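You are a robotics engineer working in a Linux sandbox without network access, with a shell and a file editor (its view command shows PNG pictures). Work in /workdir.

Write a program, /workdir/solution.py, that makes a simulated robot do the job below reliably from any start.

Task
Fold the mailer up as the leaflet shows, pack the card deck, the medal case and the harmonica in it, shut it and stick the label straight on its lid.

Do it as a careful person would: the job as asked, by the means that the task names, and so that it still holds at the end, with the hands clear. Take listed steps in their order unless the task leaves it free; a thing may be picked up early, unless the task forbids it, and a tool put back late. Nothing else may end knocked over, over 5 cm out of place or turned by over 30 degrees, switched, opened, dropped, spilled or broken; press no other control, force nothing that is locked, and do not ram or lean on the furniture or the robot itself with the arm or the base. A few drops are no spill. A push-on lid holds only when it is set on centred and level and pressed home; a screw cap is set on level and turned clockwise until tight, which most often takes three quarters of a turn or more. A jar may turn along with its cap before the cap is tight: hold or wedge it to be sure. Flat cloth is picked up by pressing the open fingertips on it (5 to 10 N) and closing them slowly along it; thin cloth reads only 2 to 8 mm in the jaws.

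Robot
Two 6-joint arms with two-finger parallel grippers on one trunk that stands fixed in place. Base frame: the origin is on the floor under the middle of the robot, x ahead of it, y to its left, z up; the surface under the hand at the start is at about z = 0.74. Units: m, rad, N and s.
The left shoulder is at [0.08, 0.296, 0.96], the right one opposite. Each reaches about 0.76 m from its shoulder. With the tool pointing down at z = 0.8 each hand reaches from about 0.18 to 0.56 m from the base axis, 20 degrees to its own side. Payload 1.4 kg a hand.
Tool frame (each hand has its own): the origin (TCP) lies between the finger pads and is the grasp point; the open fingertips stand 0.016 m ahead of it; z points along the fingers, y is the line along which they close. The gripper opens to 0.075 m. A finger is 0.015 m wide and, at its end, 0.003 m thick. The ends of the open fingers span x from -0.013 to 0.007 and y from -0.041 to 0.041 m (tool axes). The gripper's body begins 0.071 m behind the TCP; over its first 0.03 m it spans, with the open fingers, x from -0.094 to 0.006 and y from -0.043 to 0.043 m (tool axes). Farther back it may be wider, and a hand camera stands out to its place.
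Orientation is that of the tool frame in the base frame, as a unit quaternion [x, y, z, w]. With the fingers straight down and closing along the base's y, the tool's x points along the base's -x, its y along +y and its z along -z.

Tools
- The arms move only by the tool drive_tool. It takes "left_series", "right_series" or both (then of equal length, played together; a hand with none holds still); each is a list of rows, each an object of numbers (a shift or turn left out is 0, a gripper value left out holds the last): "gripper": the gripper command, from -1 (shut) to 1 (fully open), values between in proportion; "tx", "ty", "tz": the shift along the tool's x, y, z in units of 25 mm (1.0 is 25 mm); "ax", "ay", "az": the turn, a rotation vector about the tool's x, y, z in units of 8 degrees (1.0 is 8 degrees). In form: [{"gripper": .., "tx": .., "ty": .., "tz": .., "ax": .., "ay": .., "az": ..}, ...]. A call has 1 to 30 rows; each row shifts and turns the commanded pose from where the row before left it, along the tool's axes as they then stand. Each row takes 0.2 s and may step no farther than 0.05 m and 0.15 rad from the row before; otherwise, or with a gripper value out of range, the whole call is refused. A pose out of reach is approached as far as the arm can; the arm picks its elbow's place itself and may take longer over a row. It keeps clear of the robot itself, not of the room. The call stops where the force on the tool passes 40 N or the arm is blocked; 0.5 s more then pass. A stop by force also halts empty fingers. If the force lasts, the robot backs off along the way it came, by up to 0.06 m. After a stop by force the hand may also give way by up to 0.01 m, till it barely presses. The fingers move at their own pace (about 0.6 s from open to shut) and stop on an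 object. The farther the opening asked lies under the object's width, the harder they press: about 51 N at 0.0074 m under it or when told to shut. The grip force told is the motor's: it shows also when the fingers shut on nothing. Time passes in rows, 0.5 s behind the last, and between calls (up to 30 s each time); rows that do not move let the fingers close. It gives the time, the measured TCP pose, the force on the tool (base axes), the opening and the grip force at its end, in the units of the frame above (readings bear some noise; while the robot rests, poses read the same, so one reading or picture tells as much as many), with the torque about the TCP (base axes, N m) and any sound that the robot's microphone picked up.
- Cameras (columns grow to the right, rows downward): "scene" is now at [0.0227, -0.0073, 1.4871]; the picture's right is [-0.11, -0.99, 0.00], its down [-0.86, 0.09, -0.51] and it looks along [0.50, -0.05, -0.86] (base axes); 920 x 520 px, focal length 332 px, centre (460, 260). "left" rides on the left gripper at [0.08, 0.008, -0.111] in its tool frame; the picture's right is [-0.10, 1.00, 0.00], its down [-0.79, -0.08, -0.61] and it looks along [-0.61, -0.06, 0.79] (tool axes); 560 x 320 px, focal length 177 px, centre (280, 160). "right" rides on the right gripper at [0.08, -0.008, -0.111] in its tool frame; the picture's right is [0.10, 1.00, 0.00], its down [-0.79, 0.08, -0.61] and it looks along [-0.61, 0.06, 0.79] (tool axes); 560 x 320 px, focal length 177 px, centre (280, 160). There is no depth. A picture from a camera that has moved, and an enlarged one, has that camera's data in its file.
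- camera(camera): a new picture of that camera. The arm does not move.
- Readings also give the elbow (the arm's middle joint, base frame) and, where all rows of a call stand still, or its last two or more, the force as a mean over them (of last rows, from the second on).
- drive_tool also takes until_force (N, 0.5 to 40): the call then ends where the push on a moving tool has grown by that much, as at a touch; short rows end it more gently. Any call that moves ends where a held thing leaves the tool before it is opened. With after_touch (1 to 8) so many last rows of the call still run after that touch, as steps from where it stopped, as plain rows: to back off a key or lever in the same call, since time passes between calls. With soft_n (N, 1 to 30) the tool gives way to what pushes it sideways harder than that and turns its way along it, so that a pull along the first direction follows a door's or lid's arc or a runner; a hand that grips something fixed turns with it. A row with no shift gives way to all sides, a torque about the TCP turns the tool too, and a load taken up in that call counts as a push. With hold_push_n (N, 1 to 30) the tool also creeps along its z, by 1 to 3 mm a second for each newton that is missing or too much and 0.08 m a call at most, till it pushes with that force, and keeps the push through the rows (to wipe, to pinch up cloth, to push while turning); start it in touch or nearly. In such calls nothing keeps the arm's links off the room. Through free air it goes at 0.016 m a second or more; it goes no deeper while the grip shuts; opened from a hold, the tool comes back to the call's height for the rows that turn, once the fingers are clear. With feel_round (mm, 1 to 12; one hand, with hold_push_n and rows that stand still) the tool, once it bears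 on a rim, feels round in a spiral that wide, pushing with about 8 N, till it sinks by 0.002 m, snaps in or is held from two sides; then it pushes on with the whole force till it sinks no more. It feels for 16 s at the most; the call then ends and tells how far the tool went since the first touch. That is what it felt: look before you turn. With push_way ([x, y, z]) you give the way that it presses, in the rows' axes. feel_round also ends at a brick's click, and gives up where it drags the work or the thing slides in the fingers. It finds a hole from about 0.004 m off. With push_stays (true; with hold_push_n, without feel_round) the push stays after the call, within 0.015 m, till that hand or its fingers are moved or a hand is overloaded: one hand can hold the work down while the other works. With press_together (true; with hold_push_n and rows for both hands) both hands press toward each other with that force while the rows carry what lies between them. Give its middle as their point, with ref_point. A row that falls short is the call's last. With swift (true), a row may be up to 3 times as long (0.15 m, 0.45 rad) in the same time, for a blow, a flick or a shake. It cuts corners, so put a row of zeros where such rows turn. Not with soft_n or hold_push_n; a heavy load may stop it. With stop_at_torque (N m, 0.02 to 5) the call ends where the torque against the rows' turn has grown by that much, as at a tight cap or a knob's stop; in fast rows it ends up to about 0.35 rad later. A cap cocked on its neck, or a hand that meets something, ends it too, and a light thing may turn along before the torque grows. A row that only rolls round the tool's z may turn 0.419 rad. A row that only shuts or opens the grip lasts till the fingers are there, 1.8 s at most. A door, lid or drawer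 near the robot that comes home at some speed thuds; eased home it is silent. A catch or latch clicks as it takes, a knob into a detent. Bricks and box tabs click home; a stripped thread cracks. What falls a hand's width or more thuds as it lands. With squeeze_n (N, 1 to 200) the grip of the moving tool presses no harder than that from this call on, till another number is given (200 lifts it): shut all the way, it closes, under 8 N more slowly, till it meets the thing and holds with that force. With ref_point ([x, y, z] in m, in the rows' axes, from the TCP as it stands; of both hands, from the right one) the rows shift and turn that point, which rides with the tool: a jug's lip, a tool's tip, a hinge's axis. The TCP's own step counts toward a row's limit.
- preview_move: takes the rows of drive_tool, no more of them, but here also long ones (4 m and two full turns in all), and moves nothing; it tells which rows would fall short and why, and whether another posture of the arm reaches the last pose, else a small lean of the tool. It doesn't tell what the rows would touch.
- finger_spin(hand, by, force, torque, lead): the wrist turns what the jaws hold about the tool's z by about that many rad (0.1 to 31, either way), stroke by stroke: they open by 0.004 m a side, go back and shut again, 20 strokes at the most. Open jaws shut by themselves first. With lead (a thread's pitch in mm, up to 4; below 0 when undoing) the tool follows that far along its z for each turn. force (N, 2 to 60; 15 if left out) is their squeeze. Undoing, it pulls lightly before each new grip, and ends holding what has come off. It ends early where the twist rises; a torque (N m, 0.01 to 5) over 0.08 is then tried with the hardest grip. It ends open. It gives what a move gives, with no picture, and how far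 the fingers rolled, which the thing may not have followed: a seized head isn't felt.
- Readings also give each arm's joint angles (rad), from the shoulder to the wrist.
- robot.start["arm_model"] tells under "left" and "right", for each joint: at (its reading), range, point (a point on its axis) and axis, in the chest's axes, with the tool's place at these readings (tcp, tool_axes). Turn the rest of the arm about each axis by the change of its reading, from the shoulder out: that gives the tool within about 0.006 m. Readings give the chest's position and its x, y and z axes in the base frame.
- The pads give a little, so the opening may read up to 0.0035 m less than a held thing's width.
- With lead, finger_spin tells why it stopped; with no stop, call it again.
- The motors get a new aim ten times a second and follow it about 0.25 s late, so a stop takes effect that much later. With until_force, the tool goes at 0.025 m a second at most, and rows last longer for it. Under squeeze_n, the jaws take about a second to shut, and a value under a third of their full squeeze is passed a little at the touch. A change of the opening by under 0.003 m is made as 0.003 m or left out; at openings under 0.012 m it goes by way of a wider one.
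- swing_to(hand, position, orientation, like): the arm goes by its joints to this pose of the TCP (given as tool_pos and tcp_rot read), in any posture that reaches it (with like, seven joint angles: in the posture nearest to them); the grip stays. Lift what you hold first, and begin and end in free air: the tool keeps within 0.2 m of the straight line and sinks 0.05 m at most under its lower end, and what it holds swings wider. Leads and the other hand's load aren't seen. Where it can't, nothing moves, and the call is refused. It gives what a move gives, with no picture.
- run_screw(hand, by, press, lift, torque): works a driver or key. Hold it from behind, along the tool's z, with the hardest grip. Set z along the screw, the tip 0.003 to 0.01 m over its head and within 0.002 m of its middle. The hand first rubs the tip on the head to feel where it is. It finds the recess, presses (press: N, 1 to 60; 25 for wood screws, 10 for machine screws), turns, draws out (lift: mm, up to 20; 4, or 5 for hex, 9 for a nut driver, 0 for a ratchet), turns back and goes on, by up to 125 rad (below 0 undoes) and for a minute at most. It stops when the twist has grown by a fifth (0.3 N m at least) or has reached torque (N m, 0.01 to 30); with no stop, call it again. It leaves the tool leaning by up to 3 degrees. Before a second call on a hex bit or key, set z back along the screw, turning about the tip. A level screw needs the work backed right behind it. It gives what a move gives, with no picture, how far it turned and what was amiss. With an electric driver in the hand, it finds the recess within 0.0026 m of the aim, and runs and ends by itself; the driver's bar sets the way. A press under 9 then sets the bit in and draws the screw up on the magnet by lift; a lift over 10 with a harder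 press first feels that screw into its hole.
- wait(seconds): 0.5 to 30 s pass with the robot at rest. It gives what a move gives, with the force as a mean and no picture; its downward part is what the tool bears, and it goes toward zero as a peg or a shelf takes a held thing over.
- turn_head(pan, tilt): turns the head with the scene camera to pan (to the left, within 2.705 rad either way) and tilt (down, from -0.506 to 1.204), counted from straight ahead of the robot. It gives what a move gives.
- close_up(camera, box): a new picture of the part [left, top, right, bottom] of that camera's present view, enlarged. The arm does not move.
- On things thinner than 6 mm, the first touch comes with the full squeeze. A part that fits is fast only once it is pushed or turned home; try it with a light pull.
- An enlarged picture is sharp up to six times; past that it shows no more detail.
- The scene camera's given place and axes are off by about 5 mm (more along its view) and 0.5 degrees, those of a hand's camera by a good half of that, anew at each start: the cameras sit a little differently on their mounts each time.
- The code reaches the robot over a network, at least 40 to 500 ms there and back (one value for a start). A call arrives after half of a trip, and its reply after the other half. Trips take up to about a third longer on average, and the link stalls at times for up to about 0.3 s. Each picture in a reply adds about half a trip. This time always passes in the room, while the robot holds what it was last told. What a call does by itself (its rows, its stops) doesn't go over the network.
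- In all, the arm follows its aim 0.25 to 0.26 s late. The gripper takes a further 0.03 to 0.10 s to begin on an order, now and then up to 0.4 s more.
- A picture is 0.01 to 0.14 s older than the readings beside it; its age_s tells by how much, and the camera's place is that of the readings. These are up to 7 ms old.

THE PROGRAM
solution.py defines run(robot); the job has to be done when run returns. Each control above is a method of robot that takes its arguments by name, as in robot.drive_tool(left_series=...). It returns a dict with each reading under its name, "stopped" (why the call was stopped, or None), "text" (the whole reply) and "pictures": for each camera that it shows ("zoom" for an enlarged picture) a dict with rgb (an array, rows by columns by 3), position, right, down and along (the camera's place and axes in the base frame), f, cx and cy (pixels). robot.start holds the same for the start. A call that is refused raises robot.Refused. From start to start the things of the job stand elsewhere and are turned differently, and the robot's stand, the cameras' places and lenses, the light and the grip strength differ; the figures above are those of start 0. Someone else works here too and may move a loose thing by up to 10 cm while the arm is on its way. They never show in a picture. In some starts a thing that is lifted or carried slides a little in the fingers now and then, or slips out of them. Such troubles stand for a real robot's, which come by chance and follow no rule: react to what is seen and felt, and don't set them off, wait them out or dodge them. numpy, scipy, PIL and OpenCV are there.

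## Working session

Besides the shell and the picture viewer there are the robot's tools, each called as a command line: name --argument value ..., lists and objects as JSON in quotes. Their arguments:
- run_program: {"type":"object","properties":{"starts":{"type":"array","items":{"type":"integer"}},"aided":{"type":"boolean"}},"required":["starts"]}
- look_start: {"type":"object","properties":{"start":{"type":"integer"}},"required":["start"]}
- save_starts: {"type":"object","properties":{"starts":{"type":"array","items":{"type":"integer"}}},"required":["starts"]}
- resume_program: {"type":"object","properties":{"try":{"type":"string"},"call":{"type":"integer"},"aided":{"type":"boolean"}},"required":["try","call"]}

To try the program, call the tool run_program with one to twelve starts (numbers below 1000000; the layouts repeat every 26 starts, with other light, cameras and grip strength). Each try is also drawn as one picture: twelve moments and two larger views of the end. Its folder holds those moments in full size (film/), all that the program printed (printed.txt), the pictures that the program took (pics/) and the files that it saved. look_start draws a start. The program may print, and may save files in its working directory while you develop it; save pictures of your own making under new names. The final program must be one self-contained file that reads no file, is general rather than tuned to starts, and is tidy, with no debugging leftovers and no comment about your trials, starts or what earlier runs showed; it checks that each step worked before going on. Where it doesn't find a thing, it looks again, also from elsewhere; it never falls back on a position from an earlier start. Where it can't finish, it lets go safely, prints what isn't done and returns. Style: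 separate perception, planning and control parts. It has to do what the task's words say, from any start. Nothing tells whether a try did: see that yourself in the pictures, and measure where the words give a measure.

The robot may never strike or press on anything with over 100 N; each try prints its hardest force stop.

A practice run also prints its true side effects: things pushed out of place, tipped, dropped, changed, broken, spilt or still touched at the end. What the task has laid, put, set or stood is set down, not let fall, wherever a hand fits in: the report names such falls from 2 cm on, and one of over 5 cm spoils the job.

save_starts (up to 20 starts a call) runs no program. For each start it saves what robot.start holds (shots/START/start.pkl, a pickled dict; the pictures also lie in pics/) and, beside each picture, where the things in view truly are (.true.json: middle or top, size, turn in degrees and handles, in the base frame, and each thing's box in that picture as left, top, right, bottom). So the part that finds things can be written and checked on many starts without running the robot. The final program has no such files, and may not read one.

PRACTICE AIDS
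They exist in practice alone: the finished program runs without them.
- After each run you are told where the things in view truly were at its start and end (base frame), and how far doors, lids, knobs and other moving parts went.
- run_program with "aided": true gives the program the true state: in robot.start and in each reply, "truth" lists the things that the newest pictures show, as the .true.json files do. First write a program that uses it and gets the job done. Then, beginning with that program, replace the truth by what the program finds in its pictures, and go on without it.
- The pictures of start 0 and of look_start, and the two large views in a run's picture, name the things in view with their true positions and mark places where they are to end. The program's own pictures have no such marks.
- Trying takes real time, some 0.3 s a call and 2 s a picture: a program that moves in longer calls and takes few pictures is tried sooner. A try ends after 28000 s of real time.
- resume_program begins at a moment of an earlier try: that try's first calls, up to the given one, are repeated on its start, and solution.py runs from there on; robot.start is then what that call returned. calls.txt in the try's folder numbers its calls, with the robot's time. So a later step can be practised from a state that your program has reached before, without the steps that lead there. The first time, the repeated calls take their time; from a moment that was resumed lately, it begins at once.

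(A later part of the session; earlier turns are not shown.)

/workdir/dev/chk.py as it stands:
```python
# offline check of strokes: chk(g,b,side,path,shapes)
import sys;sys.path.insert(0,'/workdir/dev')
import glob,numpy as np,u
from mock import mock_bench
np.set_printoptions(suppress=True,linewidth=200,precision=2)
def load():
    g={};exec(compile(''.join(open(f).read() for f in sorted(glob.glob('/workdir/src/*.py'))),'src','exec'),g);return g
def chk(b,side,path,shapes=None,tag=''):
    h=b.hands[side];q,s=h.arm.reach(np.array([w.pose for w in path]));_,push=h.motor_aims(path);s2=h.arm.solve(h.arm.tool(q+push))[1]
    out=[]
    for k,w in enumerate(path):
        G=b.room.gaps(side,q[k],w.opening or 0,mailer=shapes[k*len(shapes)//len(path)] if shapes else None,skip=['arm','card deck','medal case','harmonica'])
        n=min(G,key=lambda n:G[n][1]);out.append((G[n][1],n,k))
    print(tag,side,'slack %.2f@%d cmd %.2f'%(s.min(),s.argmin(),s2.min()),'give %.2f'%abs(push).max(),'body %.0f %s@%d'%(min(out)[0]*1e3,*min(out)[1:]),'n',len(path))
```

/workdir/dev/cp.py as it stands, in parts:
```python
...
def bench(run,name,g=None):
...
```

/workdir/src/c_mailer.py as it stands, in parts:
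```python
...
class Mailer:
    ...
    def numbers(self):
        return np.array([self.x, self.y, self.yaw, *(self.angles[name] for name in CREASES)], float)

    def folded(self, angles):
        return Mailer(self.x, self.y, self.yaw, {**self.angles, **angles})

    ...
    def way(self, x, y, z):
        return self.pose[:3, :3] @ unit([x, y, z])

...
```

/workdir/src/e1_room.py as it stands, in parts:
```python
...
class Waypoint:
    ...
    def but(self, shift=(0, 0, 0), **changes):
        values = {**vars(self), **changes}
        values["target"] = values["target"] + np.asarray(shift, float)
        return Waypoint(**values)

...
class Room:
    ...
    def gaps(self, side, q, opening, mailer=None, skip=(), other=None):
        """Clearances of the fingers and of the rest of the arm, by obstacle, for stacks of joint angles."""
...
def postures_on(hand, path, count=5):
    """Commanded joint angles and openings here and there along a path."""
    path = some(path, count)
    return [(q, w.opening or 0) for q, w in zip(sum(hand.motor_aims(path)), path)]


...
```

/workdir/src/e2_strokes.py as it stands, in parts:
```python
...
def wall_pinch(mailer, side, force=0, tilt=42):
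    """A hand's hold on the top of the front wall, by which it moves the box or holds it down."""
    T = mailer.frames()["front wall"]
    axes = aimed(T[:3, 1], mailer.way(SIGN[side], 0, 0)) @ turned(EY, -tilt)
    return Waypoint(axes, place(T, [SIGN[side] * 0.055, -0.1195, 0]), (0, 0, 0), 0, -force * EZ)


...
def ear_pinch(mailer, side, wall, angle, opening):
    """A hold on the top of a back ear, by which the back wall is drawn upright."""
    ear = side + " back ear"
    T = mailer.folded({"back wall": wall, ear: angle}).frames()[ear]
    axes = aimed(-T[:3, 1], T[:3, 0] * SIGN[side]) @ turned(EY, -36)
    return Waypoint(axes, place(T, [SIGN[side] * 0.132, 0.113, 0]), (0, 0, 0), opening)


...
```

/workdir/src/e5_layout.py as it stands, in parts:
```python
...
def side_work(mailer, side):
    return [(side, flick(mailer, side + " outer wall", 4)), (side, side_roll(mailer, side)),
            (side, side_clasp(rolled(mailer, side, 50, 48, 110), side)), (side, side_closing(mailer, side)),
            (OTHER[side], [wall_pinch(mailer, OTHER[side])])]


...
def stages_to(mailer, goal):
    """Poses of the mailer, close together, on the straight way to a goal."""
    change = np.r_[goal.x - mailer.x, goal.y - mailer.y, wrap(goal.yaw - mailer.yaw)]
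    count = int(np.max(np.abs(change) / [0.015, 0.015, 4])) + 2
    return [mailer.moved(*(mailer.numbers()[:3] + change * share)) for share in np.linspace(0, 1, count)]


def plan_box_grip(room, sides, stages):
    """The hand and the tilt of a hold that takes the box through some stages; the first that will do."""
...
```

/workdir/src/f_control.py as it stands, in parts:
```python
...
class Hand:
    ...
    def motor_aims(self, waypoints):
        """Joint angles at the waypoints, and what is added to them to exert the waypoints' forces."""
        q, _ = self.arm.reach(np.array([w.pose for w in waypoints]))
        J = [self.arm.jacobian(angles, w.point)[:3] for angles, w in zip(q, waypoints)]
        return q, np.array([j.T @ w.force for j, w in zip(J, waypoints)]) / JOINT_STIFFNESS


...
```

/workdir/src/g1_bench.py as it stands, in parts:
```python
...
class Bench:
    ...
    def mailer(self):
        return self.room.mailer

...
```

```bash
cd /workdir; cat src/e2_strokes.py
```

```text
# ======================================================================
# Planning: strokes that fold the walls
# ======================================================================
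# Card keeps a fold only after it has been bent far past it, so each crease is first lifted, then folded over.
# A stroke is a list of waypoints; its tables of rows begin with the angle of the fold.

YIELD_MOMENT = 0.22
EDGES = {"back wall": ("left lid wing", (-0.104, 0.234)), "front wall": ("front wall", (0.04, -0.1315)),
         **{side + " outer wall": (side + " inner wall", (sign * 0.2487, 0)) for side, sign in SIGN.items()}}
WALL_HANDS = {"back wall": "left", "front wall": "right"}
ROLL = (" outer wall", " wall top", " inner wall")
PALM = np.array([0.006, 0.0, -0.071])
CORNER = 0.005 * EX


def hand_axes(inward, lean, camera, tilt):
    """The jaws close along `inward` and the fingers lean that way; the hand tilts toward the side `camera`."""
    return aimed(leaning(inward, lean), camera) @ turned(EY, -tilt)


def past_edge(T, edge, outward, slope, depth):
    """The place on a panel's outer side that a fingertip reaches when it goes `depth` past the edge."""
    return place(T, [*edge, -CARD / 2]) + depth * (slope if slope @ T[:3, 2] < 0 else -T[:3, :3] @ outward)


def edge_height(mailer, crease):
    """How far above the table the edge is by which a crease is lifted."""
    panel, edge = EDGES[crease]
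    return place(mailer.frames()[panel], [*edge, -CARD / 2])[2] - TABLE_Z


def onward(first, rows):
    """A table of rows that starts from the present fold."""
    return [first] + [row for row in rows if row[0] > first[0] + 5]


def flick(mailer, crease, push):
    """A fingertip bears squarely on the cut edge of a flat flap and takes it up by friction till the crease gives."""
    (panel, edge), hinge = EDGES[crease], PANELS[crease]
    rim, edge = PANELS[panel], np.array([*edge, -CARD / 2])
    out = rim.normals[np.argmax(dot(rim.normals, edge - rim.corners))]
    camera, moment = (-EX, YIELD_MOMENT) if crease == "back wall" else (-EY, 0.65 * YIELD_MOMENT)
    path = []
    for angle in np.linspace(0, 40, 11):
        T = Mailer(mailer.x, mailer.y, mailer.yaw).folded({crease: angle}).frames()[panel]
        along, inward = T[:3, :3] @ unit(camera - out * (out @ camera)), -T[:3, :3] @ out
        fingers = leaning(inward * [1, 1, 0], 7 + 0.3 * angle)
        axes = aimed(fingers - along * (along @ fingers), along)
        lift = moment * min(1.1, angle / 18) / ((edge - hinge.hinge) @ hinge.outward)
        path.append(Waypoint(axes, place(T, edge), fingertip(axes, -inward, 0.05), 0.05, push * inward + lift * T[:3, 2]))
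    return path


def wing_lift(shapes, wall):
    """A finger under the left wing leads the mailer through some shapes, in which the crease of a wall bends."""
    (panel, edge), path = EDGES["back wall"], []
    inward, camera = unit(np.cross(shapes[0].way(1, 0, 0), EZ)), shapes[0].way(-1, 0, 0)
    for shape in shapes:
        frames = shape.frames()
        normal = frames["back wall"][:3, 2]
        slope = np.degrees(np.arctan2(normal @ inward, normal[2]))
        lean, push, skew = (np.interp(slope, [10, 25, 45, 62, 90], column) for column in (
            [26, 34, 32, 28, 28], [1.5, 1, 0.5, 0, 0], [24, 24, 24, 19, 7]))
        axes = turned(normal, skew) @ hand_axes(inward, lean, camera, 33)
        depth = np.clip(edge_height(shape, "back wall") - 0.002, 0.005, 0.02)
        tip = past_edge(frames[panel], edge, EY, leaning(inward, lean), depth)
        spoke = tip - place(frames[wall], PANELS[wall].hinge + edge[0] * EX)
        moment = YIELD_MOMENT * min(1.2, (shape.angles[wall] - shapes[0].angles[wall]) / 14)
        force = moment * np.cross(spoke, camera) / (spoke @ spoke) - push * (unit(spoke) + 0.36 * camera)
        path.append(Waypoint(axes, tip, fingertip(axes, -inward, 0.04) + CORNER, 0.04, force))
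    return path


def raising(mailer):
    return [mailer.folded({"back wall": angle}) for angle in np.arange(max(mailer.angles["back wall"], 0), 86, 4)]


def rocking(mailer):
    """The shapes of the blank as it is rocked up by its wing; the back crease gives meanwhile."""
    front, back = max(mailer.angles["front wall"], 0), max(mailer.angles["back wall"], 0)
    return [mailer.folded({"back wall": back + (10 + back) * min(1, (angle - front) / 14)}).on_front_wall(angle)
            for angle in np.arange(front, 60, 3)]


def wall_overfold(mailer, wall):
    """The shut fingers shove a raised wall far over; rows: angle, lean, tilt, skew, x, depth, share of the moment."""
    (panel, (x, y)), crease = EDGES[wall], PANELS[wall]
    inward, camera = mailer.way(*-crease.outward), mailer.way(SIGN[WALL_HANDS[wall]], 0, 0)
    if wall == "back wall":
        rows = onward((mailer.angles[wall], 32, 33, 20, -0.112, 0.022, 0), [
            (55, 32, 33, 18, -0.11, 0.022, 0.7), (76, 32, 31, 8, -0.106, 0.022, 0.8), (98, 32, 25, 0, -0.09, 0.05, 1),
            (126, 30, 15, 0, -0.06, 0.116, 1.1), (140, 22, 5, 0, -0.05, 0.116, 1.4), (142, 22, 5, 0, -0.05, 0.116, 2.3)])
    else:
        rows = onward((mailer.angles[wall] * 0.7, 35, 0, 0, x, 0.018, 0), [
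            (80, 32, 0, 0, x, 0.016, 0.8), (140, 30, 0, 0, x, 0.014, 1.4), (142, 30, 0, 0, x, 0.014, 2.5)])
    path = []
    for angle, lean, tilt, skew, x, depth, share in ramp(rows, 5):
        frames = mailer.folded({wall: angle}).frames()
        axes = turned(frames[wall][:3, 2], skew) @ hand_axes(inward, lean, camera, tilt)
        tip = past_edge(frames[panel], (x, y), crease.outward, leaning(inward, lean - 17), depth)
        tip[2] = max(tip[2], TABLE_Z + 0.003)
        lever = (place(inverse(frames[wall]), tip) - crease.hinge) @ crease.outward
        share *= np.clip((angle - mailer.angles[wall]) / (14 + 0.8 * mailer.angles[wall]), 0, 1)
        path.append(Waypoint(axes, tip, fingertip(axes, inward, 0.006) + CORNER * min(tilt / 10, 1), 0,
                             frames[wall][:3, 2] * YIELD_MOMENT * share / lever))
    return path


def wall_pinch(mailer, side, force=0, tilt=42):
    """A hand's hold on the top of the front wall, by which it moves the box or holds it down."""
    T = mailer.frames()["front wall"]
    axes = aimed(T[:3, 1], mailer.way(SIGN[side], 0, 0)) @ turned(EY, -tilt)
    return Waypoint(axes, place(T, [SIGN[side] * 0.055, -0.1195, 0]), (0, 0, 0), 0, -force * EZ)


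def ear_touches(mailer, ear):
    """Touches that swing an ear round; they are low, so that the wall gives way little."""
    crease, start = PANELS[ear], mailer.angles[ear]
    spot = np.array([0.139 * crease.outward[0], 0.074 if crease.parent == "back wall" else -0.074, -CARD / 2])
    touches = []
    for angle in np.r_[start - 18, np.linspace(start, 142, 19)]:
        giving = np.interp(angle, [0, 90, 140], [0, 3, 4]) * (crease.parent == "back wall")
        shape = mailer.folded({ear: angle, "back wall": mailer.angles["back wall"] + giving})
        T = shape.frames()[ear]
        force = 1.7 * np.clip((angle - start + 5) / 25, 0, 1) * (T[:3, 2] + EZ * np.interp(angle, [50, 90, 130], [0.3, 0, -0.2]))
        touches.append(Touch(place(T, spot), T[:3, 2], force, shape if touches else mailer))
    return touches


def ear_pinch(mailer, side, wall, angle, opening):
    """A hold on the top of a back ear, by which the back wall is drawn upright."""
    ear = side + " back ear"
    T = mailer.folded({"back wall": wall, ear: angle}).frames()[ear]
    axes = aimed(-T[:3, 1], T[:3, 0] * SIGN[side]) @ turned(EY, -36)
    return Waypoint(axes, place(T, [SIGN[side] * 0.132, 0.113, 0]), (0, 0, 0), opening)


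def rolled(mailer, side, outer, top, total):
    return mailer.folded(dict(zip((side + part for part in ROLL), (outer, top, total - outer - top))))


def roll_angle(mailer, side):
    """How far the side's three creases are folded in all."""
    return sum(mailer.angles[side + part] for part in ROLL)


def side_roll(mailer, side):
    """One finger lifts the side by its edge and leads it over the ears.

    Rows: angles in all, of the outer wall and of its top; lean, depth, push along and across the card, opening."""
    inward, camera, (panel, edge) = mailer.way(-SIGN[side], 0, 0), mailer.way(0, -1, 0), EDGES[side + " outer wall"]
    depth = np.clip(edge_height(mailer, side + " outer wall") - 0.003, 0, 0.016)
    now = (roll_angle(mailer, side), mailer.angles[side + " outer wall"], mailer.angles[side + " wall top"])
    rows = onward((*now, 24, depth, 3, 0, 0.048), [
        (25, 13, 6, 24, depth, 3, 1, 0.048), (45, 30, 8, 24, depth + 0.005, 2.5, 1, 0.048),
        (62, 48, 8, 28, 0.042, 0, 1.3, 0.048), (104, 90, 8, 28, 0.042, 0, 1.5, 0.048),
        (120, 90, 20, 28, 0.042, 0, 4, 0.048), (188, 90, 86, 20, 0.042, 0, 5, 0.048), (205, 90, 88, 10, 0.042, -1, 5, 0.04)])
    path = []
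    for total, outer, top, lean, depth, push, lift, opening in ramp(rows, 4):
        T = rolled(mailer, side, outer, top, total).frames()[panel]
        axes, opening = hand_axes(inward, lean, camera, 26), round(opening / 0.004) * 0.004
        point = fingertip(axes, -inward, opening + 0.006 * np.clip((total + lean - 150) / 60, 0, 1)) + CORNER
        tip = past_edge(T, edge, EX * SIGN[side], leaning(inward, lean), depth)
        path.append(Waypoint(axes, tip, point, opening, T[:3, 2] * lift - T[:3, 0] * SIGN[side] * push))
    return path


def side_clasp(mailer, side):
    """The jaws straddle the rolled side, set its outer wall upright and close its inner wall down on the ears."""
    sign, inward, camera = SIGN[side], mailer.way(-SIGN[side], 0, 0), mailer.way(0, -1, 0)
    outer = mailer.angles[side + " outer wall"]
    bend = roll_angle(mailer, side) - outer
    most_lean = np.interp(bend, [70, 100], [42, 62])
    rows = [(outer + bend, outer, 0.005, 0.007), (outer + bend + 8, min(outer + 8, 90), 0, 0.007),
            (max(90, outer + 9) + bend, 90, -0.002, 0.006), (max(210, 104 + bend), 90, -0.002, 0)]
    path = []
    for total, outer, gap, lift in ramp(rows, 8):
        frames = rolled(mailer, side, outer, min(0.8 * (total - outer), 50 + (total - outer) / 4), total).frames()
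        outside = place(frames[side + " outer wall"], [sign * 0.148, 0.008, -CARD / 2 - gap])
        inside, up = place(frames[side + " inner wall"], [sign * 0.212, 0.008, -CARD / 2]), -frames[side + " inner wall"][:3, 2]
        span = inside + up * lift - outside
        lean, opening = np.degrees(np.arctan2(span[2], span @ inward)), min(np.linalg.norm(span), WIDE_OPEN)
        axes = hand_axes(inward, min(lean, most_lean), camera, 26)
        tip = inside + up * (lift * np.clip((most_lean - lean) / 8 + 1, 0, 1) + max(gap, 0))
        path.append(Waypoint(axes, tip, fingertip(axes, inward, opening), opening))
    for bend, z, tilt in ((130, 0.046, 28), (140, 0.038, 32), (150, 0.03, 36), (158, 0.024, 40)):
        axes, slant = hand_axes(inward, 0, camera, tilt), np.radians(180 - bend)
        opening = 0.0084 + (0.074 - z) * np.tan(slant) + 0.0015 / np.cos(slant)
        path.append(Waypoint(axes, mailer.point(sign * 0.098, 0.008, z), fingertip(axes, -inward, opening), opening))
    return path


def side_closing(mailer, side):
    """Round the foot of the clasped side with open jaws; shut there; the palm on the wall's top."""
    sign, inward, camera = SIGN[side], mailer.way(-SIGN[side], 0, 0), mailer.way(0, -1, 0)
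    low = hand_axes(inward, 0, camera, 38)
    return (Waypoint(low, mailer.point(sign * 0.084, 0.024, 0.016), opening=0.036),
            Waypoint(low, mailer.point(sign * 0.095, 0.024, 0.016), opening=0),
            Waypoint(hand_axes(inward, 0, camera, 40), mailer.point(sign * 0.095, -0.034, 0.076), PALM, 0))


def top_press(mailer, side):
    """The slanted edge of the shut fingers on the top of a side wall."""
    inward = mailer.way(-SIGN[side], 0, 0)
    return Waypoint(aimed(leaning(inward, 38), inward), mailer.point(SIGN[side] * 0.091, 0, 0.078), (-0.016, 0, 0.004), 0)
```

```bash
cd /workdir; cat src/e5_layout.py; ls runs/082_start0 | head -20; ls old | tail
```

```text
# ======================================================================
# Planning: where things go
# ======================================================================

def outward(arm, points):
    return unit((points - arm.base) * [1, 1, 0])


def poking(arm, points, lean=20):
    """Tool axes in the arm's own plane, leant away from the shoulder."""
    return aimed(leaning(outward(arm, points), lean), -outward(arm, points))


def plan_sightings(room, side, mount, count):
    """Joint angles from which pictures of the flat blank tell most about the arm's errors."""
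    arm, random, tries = room.hands[side].arm, np.random.default_rng(0), 2500
    tips = random.uniform([0.24, -0.3, TABLE_Z + 0.14], [0.58, 0.3, TABLE_Z + 0.22], (tries, 3)) + 0.3 * arm.base * EY
    ways = turned(EZ, random.uniform(0, 360, (2, tries))) @ EX
    poses = frame(aimed(leaning(ways[0], random.uniform(0, 60, tries)), ways[1]), tips)
    q, slack = arm.reach(poses)
    low_q, low_slack = arm.reach(frame(poses[:, :3, :3], tips - 0.13 * EZ))
    q, low_q = q[slack > 0.2], low_q[low_slack > 0.1][:200]
    gaps = room.gaps(side, q, WIDE_OPEN)
    q = q[(np.minimum(*gaps["table"]) > 0.115) & (np.min([np.minimum(*pair) for pair in gaps.values()], 0) > 0.04)]
    cameras, information = arm.true_tool(q) @ mount, []
    for camera in cameras:
        points, _, rates = outline_from(camera[:3, 3], room.mailer)
        x, y, z = place(inverse(camera), points).T
        seen = rates[(np.abs(x) < 1.4 * z) & (y > -0.8 * z) & (y < 0.3 * z) & (points[:, 0] > 0.2)]
        information.append(seen.T @ seen / 0.006 ** 2 * (len(seen) > 60) + np.eye(6))
    white, nudges = whitening(arm, q, mount, np.array(information)), 1e-3 * np.diag(ERROR_SPREAD)
    rates = white @ np.stack([camera_nudges(arm, q, mount, arm.errors + d, cameras) for d in nudges], -1) / 1e-3
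    gains = np.swapaxes(rates, 1, 2) @ rates
    tip_rates = np.stack([place(arm.true_tool(low_q, arm.errors + d) - arm.true_tool(low_q), TIP) for d in nudges], -1)
    tip_rates = tip_rates.reshape(-1, len(nudges))
    known, chosen = np.eye(len(nudges)), []
    for _ in range(count):
        best = np.argmin(np.sum(np.linalg.inv(known + gains) * (tip_rates.T @ tip_rates), axis=(1, 2)))
        known = known + gains[best]
        chosen.append(q[best])
        q, gains = np.delete(q, best, 0), np.delete(gains, best, 0)
    tour = [room.hands[side].aim]
    while chosen:
        tour.append(chosen.pop(np.argmin([np.abs(angles - tour[-1]).max() for angles in chosen])))
    return tour[1:]


def tool_margin(room, side, poses, opening, skip=()):
    """How freely the arm takes these tool poses (m): its reach, and its gaps to all but the table and the other arm."""
    q, slack = room.hands[side].arm.reach(poses.reshape(-1, 4, 4))
    margin = np.minimum(np.minimum(slack * 0.08, 0.02), room.hands[side].from_barred(q))
    live = margin > -0.005
    if live.any():
        gaps = room.gaps(side, q[live], opening, skip=[*skip, "arm"])
        del gaps["table"]
        margin[live] = np.minimum(margin[live], np.min([np.minimum(*pair) for pair in gaps.values()], axis=0))
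    return margin.reshape(poses.shape[:-2])


def stand_off(room, side, waypoint, shifts):
    """The waypoint, slack and moved by the first of some shifts that leaves the arm most room."""
    choices = [waypoint.slack(shift) for shift in shifts]
    return choices[np.argmax(np.minimum(tool_margin(room, side, np.array([w.pose for w in choices]), 0), 0.006))]


def fixed_gap(room, points):
    return np.min([block.distance(points) for name, block in room.blocks.items() if name not in ITEMS], axis=0)


def ear_margin(room, mailer, side):
    """How freely a finger gets behind a side's back ear, once the items are out of the way."""
    bare = Room(room.hands)
    bare.blocks = {name: block for name, block in room.blocks.items() if name not in ITEMS}
    return rate_pokes(bare, side, ear_touches(mailer, side + " back ear")[0], POKE_AXES, [])[2].max(initial=-0.05)


def choose_station(room, wanted, footprint, work, turns, side):
    """The pose nearest to a wanted one with room for the mailer's footprint, for some work and for a side's ear."""
    shifts = np.stack(np.meshgrid(np.arange(-0.06, 0.04, 0.015), np.arange(-0.03, 0.2, 0.015), turns), -1).reshape(-1, 3)
    numbers = wanted.numbers()[:3] + shifts
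    poses = level(*numbers.T, wanted.pose[2, 3])
    tips = place(inverse(wanted.pose), [w.target for _, path in work for w in path])
    support = place(poses, np.r_[tips[tips[:, 2] < 0.005], PANELS["base"].corners])
    lack = np.maximum(0.02 - fixed_gap(room, place(poses, footprint)).min(1), 0)
    lack += np.maximum(room.table.outside(support).max(1) + 0.015, 0)
    for hand, path in work:
        tools = poses[:, None] @ inverse(wanted.pose) @ np.array([w.pose for w in some(path, min(len(path), 5))])
        margin = tool_margin(room, hand, tools, path[0].opening, ["mailer", *ITEMS])
        lack += np.maximum(0.012 - margin.min(1), 0)
    cost = 20 * lack + np.linalg.norm(shifts * [1.5, 1, 0.003], axis=1)
    checked = set()
    while side and (k := np.argmin(cost)) not in checked:
        cost[k] += 20 * max(0.014 - ear_margin(room, wanted.moved(*numbers[k]), side), 0)
        checked.add(k)
    return wanted.moved(*numbers[np.argmin(cost)])


def walls_work(mailer):
    lifted = mailer.folded({"back wall": 35})
    return [("left", flick(mailer, "back wall", 6)), ("left", wing_lift(raising(mailer), "back wall")),
            ("left", wing_lift(rocking(mailer), "front wall")), ("left", wall_overfold(lifted, "back wall")),
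            ("right", wall_overfold(lifted.folded({"front wall": 20}), "front wall"))]


def side_work(mailer, side):
    return [(side, flick(mailer, side + " outer wall", 4)), (side, side_roll(mailer, side)),
            (side, side_clasp(rolled(mailer, side, 50, 48, 110), side)), (side, side_closing(mailer, side)),
            (OTHER[side], [wall_pinch(mailer, OTHER[side])])]


def plan_stations(room):
    """Where the mailer is to lie for its long walls, each side and its lid; and the ground that this work covers."""
    upright = {"back wall": 88, "front wall": 88}
    sides = spots_on([side + part for side in SIDES for part in ROLL] + ["base"], 0.01)
    swept = np.concatenate([spots_on(PANELS, 0.01)] + [sides @ turned(EZ, turn).T for turn in (-13, -26, -39)])
    stations, covered = {}, []
    for name, wanted, footprint, work in (
            ("walls", Mailer(0.413, 0.002, -51), swept, walls_work),
            ("right", Mailer(0.425, 0, -90).folded({**upright, "back wall": 78}), sides, lambda mailer: side_work(mailer, "right")),
            ("left", Mailer(0.425, 0, -90).folded(upright), sides[sides[:, 0] < 0.1], lambda mailer: side_work(mailer, "left")),
            ("lid", Mailer(0.425, 0, -90).folded(upright), PANELS["base"].corners, lid_work)):
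        turns = np.arange(-2, 3) * (5 if name == "lid" else 10)
        stations[name] = station = choose_station(room, wanted, footprint, work(wanted), turns, name in SIDES and name)
        tips = np.array([place(w.pose, TIP) for _, path in work(station) for w in path])
        covered += [place(station.pose, footprint), *(tips[tips[:, 2] < TABLE_Z + 0.03] + 0.03 * way for way in (EX, -EX, EY, -EY))]
    return stations, np.concatenate(covered)


def plan_label(room, label):
    """A grip on the label, its bends for taking and for laying it, and where the shut box is to stand for that."""
    def best_bend(stroke, bends):
        paths = [sum(stroke(bend), []) for bend in bends]
        poses = np.array([[w.pose for w in path] for path in paths])
        margins = np.minimum(tool_margin(room, "right", poses, 0.01, ["mailer", "feeder", *ITEMS]).min(1), 0.012)
        merits = margins - 0.0002 * np.abs(np.array(bends) - bends[0])
        return merits.max(), bends[np.argmax(merits)]

    plans = []
    for grip in ((-30, -1), (-15, -1), (30, 1), (15, 1), (0, 1)):
        taking = best_bend(lambda bend: label_taking(label, grip, bend), (36, 28, 44, 52))
        for box in (room.mailer, *(room.mailer.moved(*pose) for pose in ((0.43, 0, -90), (0.44, 0, -68), (0.44, 0.04, -65)))):
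            laying = best_bend(lambda bend: label_laying(box, grip, bend), (28, 36, 44))
            crowding = max(0.07 - fixed_gap(room, place(box.pose, spots_on(["base"], 0.02))).min(), 0)
            plans.append((taking[0] + laying[0] - 0.004 * (box is not room.mailer) - 0.3 * crowding, grip, taking[1], laying[1], box))
    return max(plans, key=lambda plan: plan[0])[1:]


def stages_to(mailer, goal):
    """Poses of the mailer, close together, on the straight way to a goal."""
    change = np.r_[goal.x - mailer.x, goal.y - mailer.y, wrap(goal.yaw - mailer.yaw)]
    count = int(np.max(np.abs(change) / [0.015, 0.015, 4])) + 2
    return [mailer.moved(*(mailer.numbers()[:3] + change * share)) for share in np.linspace(0, 1, count)]


def plan_box_grip(room, sides, stages):
    """The hand and the tilt of a hold that takes the box through some stages; the first that will do."""
    def margin(grip):
        hand, tilt = grip
        path = [wall_pinch(stage, hand, tilt=tilt) for stage in stages]
        ends = [w.drawn_back(0.05) for w in (path[0], path[-1])]
        held = ["front wall", "left front ear", "right front ear"]
        return min(tool_margin(room, hand, np.array([w.pose for w in path + ends]), 0.03, ["mailer"]).min(),
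                   tool_margin(room, hand, np.array([path[0].pose, ends[0].pose]), 0.03, held).min() + 0.005, 0.006)

    return max([(hand, tilt) for tilts in ((42, 33), (20, 5)) for hand in sides for tilt in tilts], key=margin)


def is_near(mailer, goal, distance=0.015, turn=5):
    return np.linalg.norm(mailer.pose[:2, 3] - goal.pose[:2, 3]) < distance and abs(wrap(mailer.yaw - goal.yaw)) < turn


def plan_slide(room, mailer, goal):
    """Poses, close together, by way of which the flat blank slides to a goal clear of things."""
    random, tries, middle = np.random.default_rng(0), 400, np.array([0, 0.052, 0])
    turn = wrap(goal.yaw - mailer.yaw)
    begin, end = (np.tile(np.r_[m.point(*middle)[:2], mailer.yaw], (tries, 1)) for m in (mailer, goal))
    end[:, 2] += turn - 360 * np.sign(turn) * (np.arange(tries) % 4 == 3)
    via = begin + (end - begin) * random.random((tries, 1))
    via[1:, :2] += random.normal(0, 0.07, (tries - 1, 2))
    scale = np.array([1, 1, 0.004])
    legs = [np.linalg.norm((b - a) * scale, axis=1) for a, b in ((begin, via), (via, end))]

    def poses_along(k, counts):
        rows = np.concatenate([np.linspace(begin[k], via[k], counts[0], endpoint=False), np.linspace(via[k], end[k], counts[1])])
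        return level(*np.moveaxis(rows, -1, 0), mailer.pose[2, 3]) @ frame(origin=-middle)

    outlines = place(poses_along(slice(None), (10, 11)), OUTLINE[::3])
    cost = legs[0] + legs[1] + 5 * np.maximum(0.36 - via[:, 0], 0)
    for name, block in room.blocks.items():
        lack = np.maximum(0.03 - block.distance(outlines).min(-1), 0).mean(0)
        cost += lack * (15 if name in ITEMS else 300)
    best = np.argmin(cost)
    poses = poses_along(best, (int(legs[0][best] / 0.02) + 1, int(legs[1][best] / 0.02) + 2))
    return [mailer.moved(*T[:2, 3], yaw_of(T)) for T in poses]


def plan_drag(room, stages):
    """Tracks for two fingertips, far apart on the flat card, that drag it through as many stages as they can."""
    lying = stages[0].lying()
    spots = spots_on(lying, 0.045, 0.014)
    tracks = place(np.array([stage.pose for stage in stages]), spots).swapaxes(0, 1)
    lasts, postures = {}, {}
    for side, hand in room.hands.items():
        axes = poking(hand.arm, tracks)
        poses = frame(axes, tracks - axes @ TIP)
        postures[side] = hand.arm.reach(poses.reshape(-1, 4, 4))[0].reshape(len(spots), -1, 6)
        free = (tool_margin(room, side, poses, 0, ["mailer"]) > 0.015) & (room.table.outside(tracks) < -0.015)
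        lasts[side] = np.cumprod(free, axis=1).sum(1) - 1
    last = np.minimum(lasts["left"][:, None], lasts["right"])
    span = np.linalg.norm(spots[:, None] - spots, axis=-1)
    merit = np.where(last > 0, last / (len(stages) - 1) * np.clip((span - 0.1) / 0.2, 0, 1) ** 2 + 0.1 * span, 0)
    for i, j in zip(*np.unravel_index(np.argsort(-merit, axis=None)[:np.sum(merit > 0)], merit.shape)):
        gaps = (room.gaps("left", postures["left"][i, k], 0, skip=["mailer"], other=(postures["right"][j, k], 0))["arm"]
                for k in some(range(last[i, j] + 1), 4))
        if all(min(pair) > 0.03 for pair in gaps):
            return {"left": tracks[i, :last[i, j] + 1], "right": tracks[j, :last[i, j] + 1]}
    return None


class Ground:
    """A map of how far each spot of the table is from some points."""

    STEP, CORNER = 0.005, np.array([-0.2, -1.0])

    def __init__(self, points):
        free = np.ones((300, 400), np.uint8)
        free[self.cells(points)] = 0
        self.map = cv2.distanceTransform(free, cv2.DIST_L2, 5) * self.STEP

    def cells(self, points):
        return tuple(np.moveaxis(np.clip((points[..., :2] - self.CORNER) / self.STEP, 0, [299, 399]).astype(int), -1, 0))

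    def gap(self, poses, size):
        """How far an item of this size at these poses is from the points."""
        body = np.array([(x, y, 0) for x in np.linspace(-0.5, 0.5, 5) for y in (-0.5, 0, 0.5)]) * size
        return self.map[self.cells(place(poses, body))].min(-1)


def ground_under(mailer):
    return Ground(np.concatenate([place(T, spots_on([name], 0.005)) for name, T in mailer.frames().items()]))


STEEP = 36


def grasps_of(item, tilts=(-30, -15, 0, 12, 24, STEEP, 48)):
    """Tool poses, in an item's frame, that take it across its width; a steep tilt is what fits into the box."""
    poses = []
    for flip in (0, 180):
        for tilt in tilts:
            axes = aimed(-EZ, turned(EZ, flip) @ EX) @ turned(EY, -tilt)
            lowest = (axes @ (TIP_CORNERS - PAD).T)[2].min()
            poses.append(frame(axes, EZ * (0.003 - item.size[2] / 2 - lowest) - axes @ PAD))
    return np.array(poses)


def plan_transfer(room, name, places, costs, lift, skip=()):
    """The hand, grasp and place that suit best for moving an item to one of some places; and the margin (m)."""
    item, skip, plans = room.blocks[name], [name, *skip], []
    grasps = grasps_of(item)

    def margins(side, poses, opening, rise):
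        return np.min([tool_margin(room, side, frame(origin=up * EZ) @ poses, opening, skip) for up in (0, rise / 2, rise)], 0)

    for side in SIDES:
        pick = margins(side, item.pose @ grasps, WIDE_OPEN, 0.035)
        usable = np.argsort(-pick)[:max(np.sum(pick > 0), 1)]
        put = margins(side, places[:, None] @ grasps[usable], item.size[1] + 0.012, lift)
        margin = np.minimum(pick[usable], put)
        merit = margin + 0.1 * (pick[usable] + put) - costs[:, None] + 0.005 * -SIGN[side] * item.centre[1]
        k, g = np.unravel_index(np.argmax(merit), merit.shape)
        plans.append((merit[k, g], side, grasps[usable[g]], places[k], margin[k, g]))
    return max(plans, key=lambda plan: plan[0])[1:]


def lies_in(mailer, item):
    return bool(np.all(np.abs(place(inverse(mailer.pose), item.centre)[:2]) < (0.085, 0.055)))


def packing_places(mailer, item, below):
    """Poses for an item on a stack in the box, well back, where wings and tuck pass it; and what speaks against each."""
    yaw, roll = (v.ravel() for v in np.meshgrid(np.arange(0, 360, 15), np.array([0, -1, 1]) * np.degrees(0.007 / item.size[1])))
    height = CARD / 2 + below + item.size[2] / 2 + item.size[1] / 2 * np.abs(np.sin(np.radians(roll)))
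    poses = mailer.pose @ frame(turned(EZ, yaw) @ turned(EX, roll), height[:, None] * EZ + 0.01 * EY)
    reach = item.size[0] / 2 * np.abs(np.sin(np.radians(yaw))) + item.size[1] / 2 * np.abs(np.cos(np.radians(yaw)))
    return poses, 0.0002 * np.abs(roll) + np.maximum(reach - 0.035, 0) * np.interp(below, [0.017, 0.034], [0.1, 0.6])


def parking_places(room, name, ground, poses=None):
    """The best poses on free ground for an item, from which it can be packed, and what speaks against each."""
    item = room.blocks[name]
    if poses is None:
        x, y, turn = (v.ravel() for v in np.meshgrid(np.arange(0.24, 0.67, 0.02), np.arange(-0.62, 0.63, 0.02), (-40, 0, 40, 180)))
        poses = level(x, y, np.degrees(np.arctan2(y - 0.3 * np.sign(y), x - 0.08)) + turn, item.centre[2])
    jaws = place(poses, np.array([(u, v, 0) for u in (-0.05, 0, 0.05) for v in (-0.045, 0.045)]))
    others = np.min([block.distance(jaws).min(1) for other, block in room.blocks.items() if other != name], axis=0)
    lack = np.maximum(0.035 - ground.gap(poses, item.size), 0) + np.maximum(0.025 - others, 0)
    lack += np.maximum(room.table.outside(jaws).max(1) + 0.025, 0)
    costs = lack + 0.02 * np.linalg.norm(poses[:, :2, 3] - item.centre[:2], axis=1) + 0.05 * np.maximum(poses[:, 0, 3] - 0.55, 0)
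    best = np.argsort(costs)[:400]
    poses, steep = poses[best], grasps_of(item, [STEEP])
    margins = [tool_margin(room, side, poses[:, None] @ steep, WIDE_OPEN, [name, *room.mailer.lying()]) for side in SIDES]
    costs = costs[best] + np.maximum(0.015 - np.max(margins, axis=(0, 2)), 0)
    best = np.argsort(costs)[:120]
    return poses[best], costs[best]


def plan_drawing(room, name):
    """A shift that brings an item where it can be grasped."""
    item = room.blocks[name]
    shifts = np.array([length * turned(EZ, way) @ EX for length in np.arange(0.04, 0.17, 0.02) for way in range(0, 360, 15)])
    poses, costs = parking_places(room, name, ground_under(room.mailer), frame(origin=shifts) @ item.pose)
    grasps = poses[:, None] @ grasps_of(item)
    margins = np.max([tool_margin(room, side, grasps, WIDE_OPEN, [name, *room.mailer.lying()]) for side in SIDES], axis=0)
    return poses[np.argmin(0.3 * costs - np.sort(margins)[:, -3:].mean(1)), :3, 3] - item.centre
calls.txt
cp_3.pkl
cp_4.pkl
cp_5.pkl
cp_5_back.pkl
cp_5_fron.pkl
film
film.png
log.txt
ov_171_0.jpg
ov_171_1.jpg
ov_186_0.jpg
ov_186_1.jpg
ov_196_0.jpg
ov_196_1.jpg
ov_209_0.jpg
ov_209_1.jpg
ov_223_0.jpg
ov_224_0.jpg
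ov_225_0.jpg
h7.py
src7
src8
```

```bash
cd /workdir; for s in 4 16 2 7 19 25 8 10 3 17 0 21; do echo "--- $s"; awk '/== 5/{f=1} /== 6/{c++} f&&/LOOK/{a=b;b=$0; if(c){print p; print $0; exit}; p=$0}' runs/083_start$s/log.txt | cut -c1-150; done
```

```text
--- 4
  LOOK 197 0.415 -0.002 -41.3 e-3,-5,-0.3 w0.03 BW=113(121) LID=13(1)
  LOOK 203 0.412 -0.003 -42.4 e-4,-5,-0.4 w0.42 FW=83(82) BW=112 LID=12(1) TF=-3(0)
--- 16
  LOOK 184 0.416 0.004 -37.0 e-6,+16,-0.0 w0.06 BW=106 LID=0(0)
  LOOK 190 0.419 0.002 -37.2 e-3,+14,-0.2 w0.34 FW=83(82) BW=104
--- 2
  LOOK 175 0.415 0.003 -40.4 e+6,-2,-0.4 w0.06 BW=122(121) LID=0(1)
  LOOK 181 0.413 0.003 -40.9 e+5,-2,-0.9 w0.44 FW=82(82) BW=117
--- 7
  LOOK 192 0.409 -0.003 -37.4 e-6,-6,+0.6 w0.03 BW=112 LID=-5(0)
  LOOK 198 0.409 -0.005 -38.1 e-4,-7,-0.1 w0.37 FW=81(80) BW=110 LID=-6(1)
--- 19
  LOOK 186 0.417 0.007 -39.9 e-1,-4,+0.1 w0.10 BW=113 LID=-5(0)
  LOOK 192 0.410 0.006 -42.0 e-1,-3,+0.0 w0.38 FW=82(81) BW=112 LID=-6(1)
--- 25
  LOOK 185 0.416 0.062 -41.5 e-2,+4,+0.5 w0.01 BW=116(119) LID=8(1)
  LOOK 191 0.416 0.061 -41.8 e-2,+3,+0.2 w0.45 FW=84 BW=114(83) LID=5(1) TF=-3(0)
--- 8
  LOOK 221 0.412 0.045 -40.5 e-4,-5,-0.5 w0.02 BW=81 LID=3(1)
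  LOOK 225 0.412 0.045 -40.5 e-5,-5,-0.5 w0.02 FW=83 BW=81(83)
--- 10
  LOOK 199 0.414 0.123 -42.5 e+5,-5,+0.5 w0.04 BW=81 LID=5(0) RBE=1(-3)
  LOOK 205 0.414 0.123 -42.4 e+5,-5,+0.6 w0.04 FW=84 BW=81(84) LID=4(0)
--- 3
  LOOK 172 0.413 -0.001 -43.6 e+4,-8,-0.6 w0.04 BW=82 LID=4(1)
  LOOK 178 0.413 -0.001 -43.6 e+4,-8,-0.6 w0.05 FW=83(82) BW=82 TF=-3(0)
--- 17
  LOOK 159 0.412 -0.001 -38.9 e+3,+7,+1.1 w0.04 BW=82 LID=4(0)
  LOOK 163 0.412 -0.001 -39.1 e+3,+7,+0.9 w0.04 FW=82(82) BW=82
--- 0
  LOOK 261 0.430 0.093 -41.7 e-5,-0,+0.3 w0.07 BW=81 LID=5(1)
  LOOK 265 0.429 0.093 -41.7 e-5,+0,+0.3 w0.08 FW=84 BW=81(84) LID=5(1)
--- 21
  LOOK 206 0.419 0.053 -41.4 e+8,+1,+0.6 w0.05 BW=84 LID=13(12)
  LOOK 212 0.419 0.053 -41.5 e+8,+1,+0.5 w0.04 FW=82 BW=85(85)
```

```bash
cd /workdir/dev; cat cp.py; cat > q41.py <<'E'
from cp import *
import sys
for run in ['083_start4','083_start0','083_start21','083_start2','083_start7','082_start1','082_start6']:
    g,b=bench(run,'6');globals().update({k:v for k,v in g.items() if not k.startswith('__') and k not in('bench','run')})
    m=b.mailer.folded({'back wall':81})
    stn=b.stations['right'];stages=stages_to(m.folded({'front wall':88}),stn)
    print(run,m.numbers()[:3],{k:v.numbers()[:3] for k,v in b.stations.items()},plan_box_grip(b.room,['left','right'],stages))
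    M=stn.folded({'right back ear':83,'right front ear':85,'back wall':76})
    work={'earp':[ear_pinch(M,'right',76,83,0),ear_pinch(M,'right',93,92,0).but(force=1.5*M.way(0,-1,-1))],**{n:p for n,(s,p) in zip(['flick','roll','clasp','close'],side_work(M,'right'))}}
    for tilt in (50,42,33,20):
        hold=[wall_pinch(M,'left',f,tilt) for f in (0,15)]
        others=postures_on(b.hands['left'],hold,2)
        out=[]
        for n,p in work.items():
            q=sum(b.hands['right'].motor_aims(p))
            out.append('%s %.0f'%(n,1e3*min(np.minimum(*b.room.gaps('right',q,0.02,skip=['mailer'],other=o)['arm']).min() for o in others)))
        print('   tilt',tilt,out)
E
python3 q41.py
```

```text
# load a checkpoint's bench offline:  g,b=bench('082_start0','5_back')
import sys;sys.path.insert(0,'/workdir/dev')
from chk import *
import pickle
def bench(run,name,g=None):
    g=g or load()
    def thaw(o,memo):
        if isinstance(o,dict): return {k:thaw(v,memo) for k,v in o.items()}
        if isinstance(o,list): return [thaw(v,memo) for v in o]
        if isinstance(o,tuple) and len(o) and isinstance(o[0],str) and o[0][0]=='@':
            if o[0]=='@robot': return None
            if o[0]=='@obj':
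                x=memo[o[1]]=object.__new__(g[o[2]]);vars(x).update(thaw(o[3],memo))
            return memo[o[1]]
        return o
    return g,thaw(pickle.load(open(f'/workdir/runs/{run}/cp_{name}.pkl','rb'))['bench'],{})
083_start4 [  0.41  -0.   -41.32] {'walls': array([  0.41,   0.  , -41.  ]), 'right': array([   0.42,    0.  , -100.  ]), 'left': array([  0.42,   0.  , -90.  ]), 'lid': array([  0.42,   0.  , -95.  ])} ('right', 42)
   tilt 50 ['earp 56', 'flick 190', 'roll 44', 'clasp 37', 'close 42']
   tilt 42 ['earp 44', 'flick 176', 'roll 30', 'clasp 27', 'close 30']
   tilt 33 ['earp 29', 'flick 161', 'roll 15', 'clasp 12', 'close 14']
   tilt 20 ['earp -3', 'flick 140', 'roll -16', 'clasp -21', 'close -9']
083_start0 [  0.43   0.09 -41.65] {'walls': array([  0.43,   0.09, -41.  ]), 'right': array([   0.41,    0.09, -100.  ]), 'left': array([  0.42,   0.  , -90.  ]), 'lid': array([  0.42,   0.  , -95.  ])} ('left', 20)
   tilt 50 ['earp 45', 'flick 189', 'roll 45', 'clasp 26', 'close 30']
   tilt 42 ['earp 33', 'flick 175', 'roll 31', 'clasp 16', 'close 19']
   tilt 33 ['earp 18', 'flick 160', 'roll 16', 'clasp 3', 'close 4']
   tilt 20 ['earp -0', 'flick 139', 'roll -14', 'clasp -20', 'close -12']
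083_start21 [  0.42   0.05 -41.41] {'walls': array([  0.41,   0.05, -41.  ]), 'right': array([   0.42,    0.  , -100.  ]), 'left': array([  0.42,   0.  , -90.  ]), 'lid': array([  0.42,   0.  , -95.  ])} ('left', 20)
   tilt 50 ['earp 56', 'flick 190', 'roll 44', 'clasp 36', 'close 41']
   tilt 42 ['earp 43', 'flick 177', 'roll 30', 'clasp 26', 'close 29']
   tilt 33 ['earp 29', 'flick 162', 'roll 14', 'clasp 11', 'close 14']
   tilt 20 ['earp -4', 'flick 141', 'roll -17', 'clasp -23', 'close -10']
083_start2 [  0.41   0.   -40.36] {'walls': array([  0.41,   0.  , -41.  ]), 'right': array([   0.42,    0.  , -100.  ]), 'left': array([  0.42,   0.  , -90.  ]), 'lid': array([  0.41,   0.  , -95.  ])} ('right', 42)
   tilt 50 ['earp 58', 'flick 190', 'roll 43', 'clasp 38', 'close 43']
   tilt 42 ['earp 45', 'flick 176', 'roll 29', 'clasp 28', 'close 31']
   tilt 33 ['earp 30', 'flick 161', 'roll 14', 'clasp 13', 'close 16']
   tilt 20 ['earp -5', 'flick 141', 'roll -17', 'clasp -23', 'close -11']
083_start7 [  0.41  -0.   -37.44] {'walls': array([  0.41,   0.  , -41.  ]), 'right': array([  0.41,   0.  , -90.  ]), 'left': array([  0.41,   0.  , -90.  ]), 'lid': array([  0.42,   0.01, -90.  ])} ('left', 5)
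   tilt 50 ['earp 65', 'flick 189', 'roll 44', 'clasp 46', 'close 51']
   tilt 42 ['earp 53', 'flick 176', 'roll 30', 'clasp 36', 'close 39']
   tilt 33 ['earp 37', 'flick 160', 'roll 14', 'clasp 19', 'close 24']
   tilt 20 ['earp -6', 'flick 139', 'roll -17', 'clasp -24', 'close -12']
082_start1 [  0.41  -0.   -41.75] {'walls': array([  0.41,   0.  , -41.  ]), 'right': array([   0.42,    0.03, -100.  ]), 'left': array([  0.42,   0.  , -90.  ]), 'lid': array([  0.42,   0.  , -95.  ])} ('left', 5)
   tilt 50 ['earp 55', 'flick 189', 'roll 44', 'clasp 35', 'close 40']
   tilt 42 ['earp 42', 'flick 176', 'roll 30', 'clasp 25', 'close 28']
   tilt 33 ['earp 28', 'flick 161', 'roll 15', 'clasp 11', 'close 13']
   tilt 20 ['earp -3', 'flick 140', 'roll -16', 'clasp -21', 'close -9']
082_start6 [  0.41   0.   -43.83] {'walls': array([  0.41,   0.  , -41.  ]), 'right': array([   0.42,    0.04, -100.  ]), 'left': array([  0.42,   0.  , -90.  ]), 'lid': array([  0.42,   0.  , -90.  ])} ('left', 5)
   tilt 50 ['earp 47', 'flick 189', 'roll 46', 'clasp 28', 'close 33']
   tilt 42 ['earp 35', 'flick 175', 'roll 32', 'clasp 18', 'close 21']
   tilt 33 ['earp 21', 'flick 160', 'roll 16', 'clasp 4', 'close 6']
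   tilt 20 ['earp -2', 'flick 139', 'roll -15', 'clasp -21', 'close -10']
```

```bash
cd /workdir; grep -h "out of reach" runs/08[0-3]*/log.txt | sed 's/TEXT [0-9]* //' | cut -c1-200 | grep -v "row [0-9]* (" | head -8; echo; tail -5 runs/083_start25/log.txt | cut -c1-200; tail -3 runs/083_start25/printed.txt; tail -3 runs/083_start25/calls.txt; echo; dev/lg 83_start0 "== 6" "SETBACK" 150 | head -64
```

```text
  LOOK 237 0.422 0.119 -99.8 e+124,-327,-132.8 w226.25 FW=88(-16) BW=77(74) LWT=0(102) LIW=0(19) RFE=84(84) RBE=84(82) ROW=0(1) RWT=-0 RIW=-1
  LOOK 238 0.422 0.119 -99.8 e+124,-327,-132.8 w306.00 FW=88(-16) BW=78(74) LWT=0(102) LIW=0(19) RFE=84(84) RBE=84(82) ROW=0(1) RWT=-0 RIW=-1
  LOOK 239 0.423 0.119 -99.7 e+125,-327,-132.7 w121.62 FW=88(-16) BW=75(74) LWT=0(102) LIW=0(19) RFE=84(84) RBE=84(82) ROW=0(1) RWT=-0 RIW=-1
  LOOK 240 0.422 0.119 -99.8 e+124,-327,-132.8 w138.00 FW=88(-16) BW=77(74) LWT=0(102) LIW=0(19) RFE=84(84) RBE=84(82) ROW=0(1) RWT=-0 RIW=-1
  LOOK 241 0.422 0.119 -99.8 e+124,-327,-132.8 w303.33 FW=88(-16) BW=80(74) LWT=0(102) LIW=0(19) RFE=84(84) RBE=84(82) ROW=0(1) RWT=-0 RIW=-1
240 573.7 s close_up
241 575.7 s close_up
242 576.9 s close_up

== 6 fold the right side
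  LOOK 265 0.429 0.093 -41.7 e-5,+0,+0.3 w0.08 FW=84 BW=81(84) LID=5(1)
   268 pinch l at(-55 -65 59) miss(0 -0 1) F(0 -0 -0) w2
   269 slide_box l at(-92 -0 60) miss(-1 -0 1) F(-0 -0 -0) w2
   270 hold_box_at l at(-56 -62 58) miss(1 1 3) F(0 -0 -14) w2
  LOOK 271 0.410 0.089 -99.7 e-4,-1,+0.3 w0.02 FW=87(88) LID=4(0)
  plan_pokes  right m12
   274 fold_ear r at(62 36 18) miss(-1 -3 0) F(-2 1 -1) w0
   276 fold_ear r at(149 33 57) miss(1 -0 1) F(2 -0 1) w0
  LOOK 278 0.410 0.089 -99.6 e-4,-1,+0.4 w0.02 BW=75(76) RBE=86(84)
  plan_pokes  right m7
   281 fold_ear r at(61 -36 15) miss(1 4 2) F(-1 -1 -0) w0
   283 fold_ear r at(138 -40 63) miss(-1 -0 -0) F(0 -0 0) w0
  LOOK 285 0.410 0.090 -99.5 e-4,-0,-0.5 w0.02 BW=75(76) RFE=86(87)
   288 pinch r at(99 38 62) miss(-0 0 0) F(-0 0 -1) w2
   289 straighten_back_wall r at(93 18 52) miss(1 2 -0) F(-0 -0 -2) w2
   291 straighten_back_wall r at(97 26 57) miss(-1 0 0) F(0 -0 0) w2
   292 let_go r at(97 26 57) miss(-1 1 -0) F(-0 0 -1) w26
   293 let_go r at(98 0 98) miss(-0 0 1) F(0 -1 1) w26
  LOOK 295 0.410 0.090 -99.4 e-5,-0,-0.4 w0.03 BW=81(81) RBE=85(84)
  straighten_back_wall 285 right 
CHECKPOINT 6_roll 295 pics 69 t 819 cpu 59
   298 flick_up r at(260 2 6) miss(-2 -2 -7) F(-1 -0 -6) w50
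   299 flick_up r at(225 6 9) miss(24 -6 -4) F(-0 0 2) w50
   300 flick_up r at(187 3 104) miss(17 -3 -1) F(0 -0 2) w50
   301 flick_up r at(256 -0 100) miss(1 0 -1) F(-0 0 -1) w50
  LOOK 303 0.411 0.090 -99.4 e-4,-0,-0.4 w0.02 ROW=-0 RWT=0(-0) RIW=1(0)
   306 flick_up r at(260 1 6) miss(-2 -1 -8) F(-1 -0 -8) w50
   307 flick_up r at(223 7 10) miss(25 -7 -4) F(-0 0 1) w50
   308 flick_up r at(185 4 104) miss(19 -4 -1) F(-0 -0 1) w50
   309 flick_up r at(257 0 97) miss(-0 -0 1) F(0 -0 1) w50
  LOOK 311 0.410 0.090 -99.5 e-5,-0,-0.5 w0.02 ROW=0(0) RWT=-1(-0) RIW=-0(0)
   314 flick_up r at(260 0 6) miss(-2 -0 -7) F(-1 -0 -8) w50
   315 flick_up r at(219 9 12) miss(30 -9 -6) F(-0 0 0) w50
   316 flick_up r at(183 3 104) miss(21 -3 -2) F(0 0 1) w50
   317 flick_up r at(257 -0 99) miss(-0 0 -0) F(-0 -0 0) w50
  LOOK 319 0.410 0.090 -99.3 e-5,-0,-0.3 w0.02 ROW=-0 RWT=-0(-0) RIW=-0(0)
   322 flick_up r at(260 0 5) miss(-3 -0 -7) F(-1 -0 -7) w50
   323 flick_up r at(226 6 10) miss(23 -6 -5) F(-0 0 -1) w50
   324 flick_up r at(185 3 105) miss(19 -3 -3) F(0 0 1) w50
   325 flick_up r at(257 0 98) miss(-0 -0 0) F(0 -0 0) w50
  LOOK 327 0.410 0.090 -99.4 e-5,-0,-0.4 w0.02 ROW=-0 RWT=-0(-0) RIW=0(0)
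   330 flick_up r at(261 -0 6) miss(-3 0 -7) F(-1 -0 -8) w50
   331 flick_up r at(223 7 9) miss(26 -7 -3) F(0 0 1) w50
   332 flick_up r at(184 3 105) miss(20 -3 -2) F(0 -0 1) w50
   333 flick_up r at(257 -0 98) miss(-0 0 1) F(0 -0 1) w50
  LOOK 335 0.410 0.089 -99.4 e-5,-0,-0.4 w0.02 ROW=-0 RWT=-1(-0) RIW=-0(0)
   338 flick_up r at(261 1 5) miss(-3 -1 -7) F(-1 -0 -7) w50
   339 flick_up r at(221 6 11) miss(28 -6 -6) F(-0 0 0) w50
   340 flick_up r at(183 4 103) miss(22 -4 -1) F(0 -0 2) w50
   341 flick_up r at(257 1 97) miss(0 -1 1) F(0 -0 0) w50
  LOOK 343 0.410 0.090 -99.4 e-5,-0,-0.4 w0.02 ROW=-0 RWT=-0(-0) RIW=0(0)
  SETBACK 343 the right side does not roll < fold_side roll_side roll_side
```

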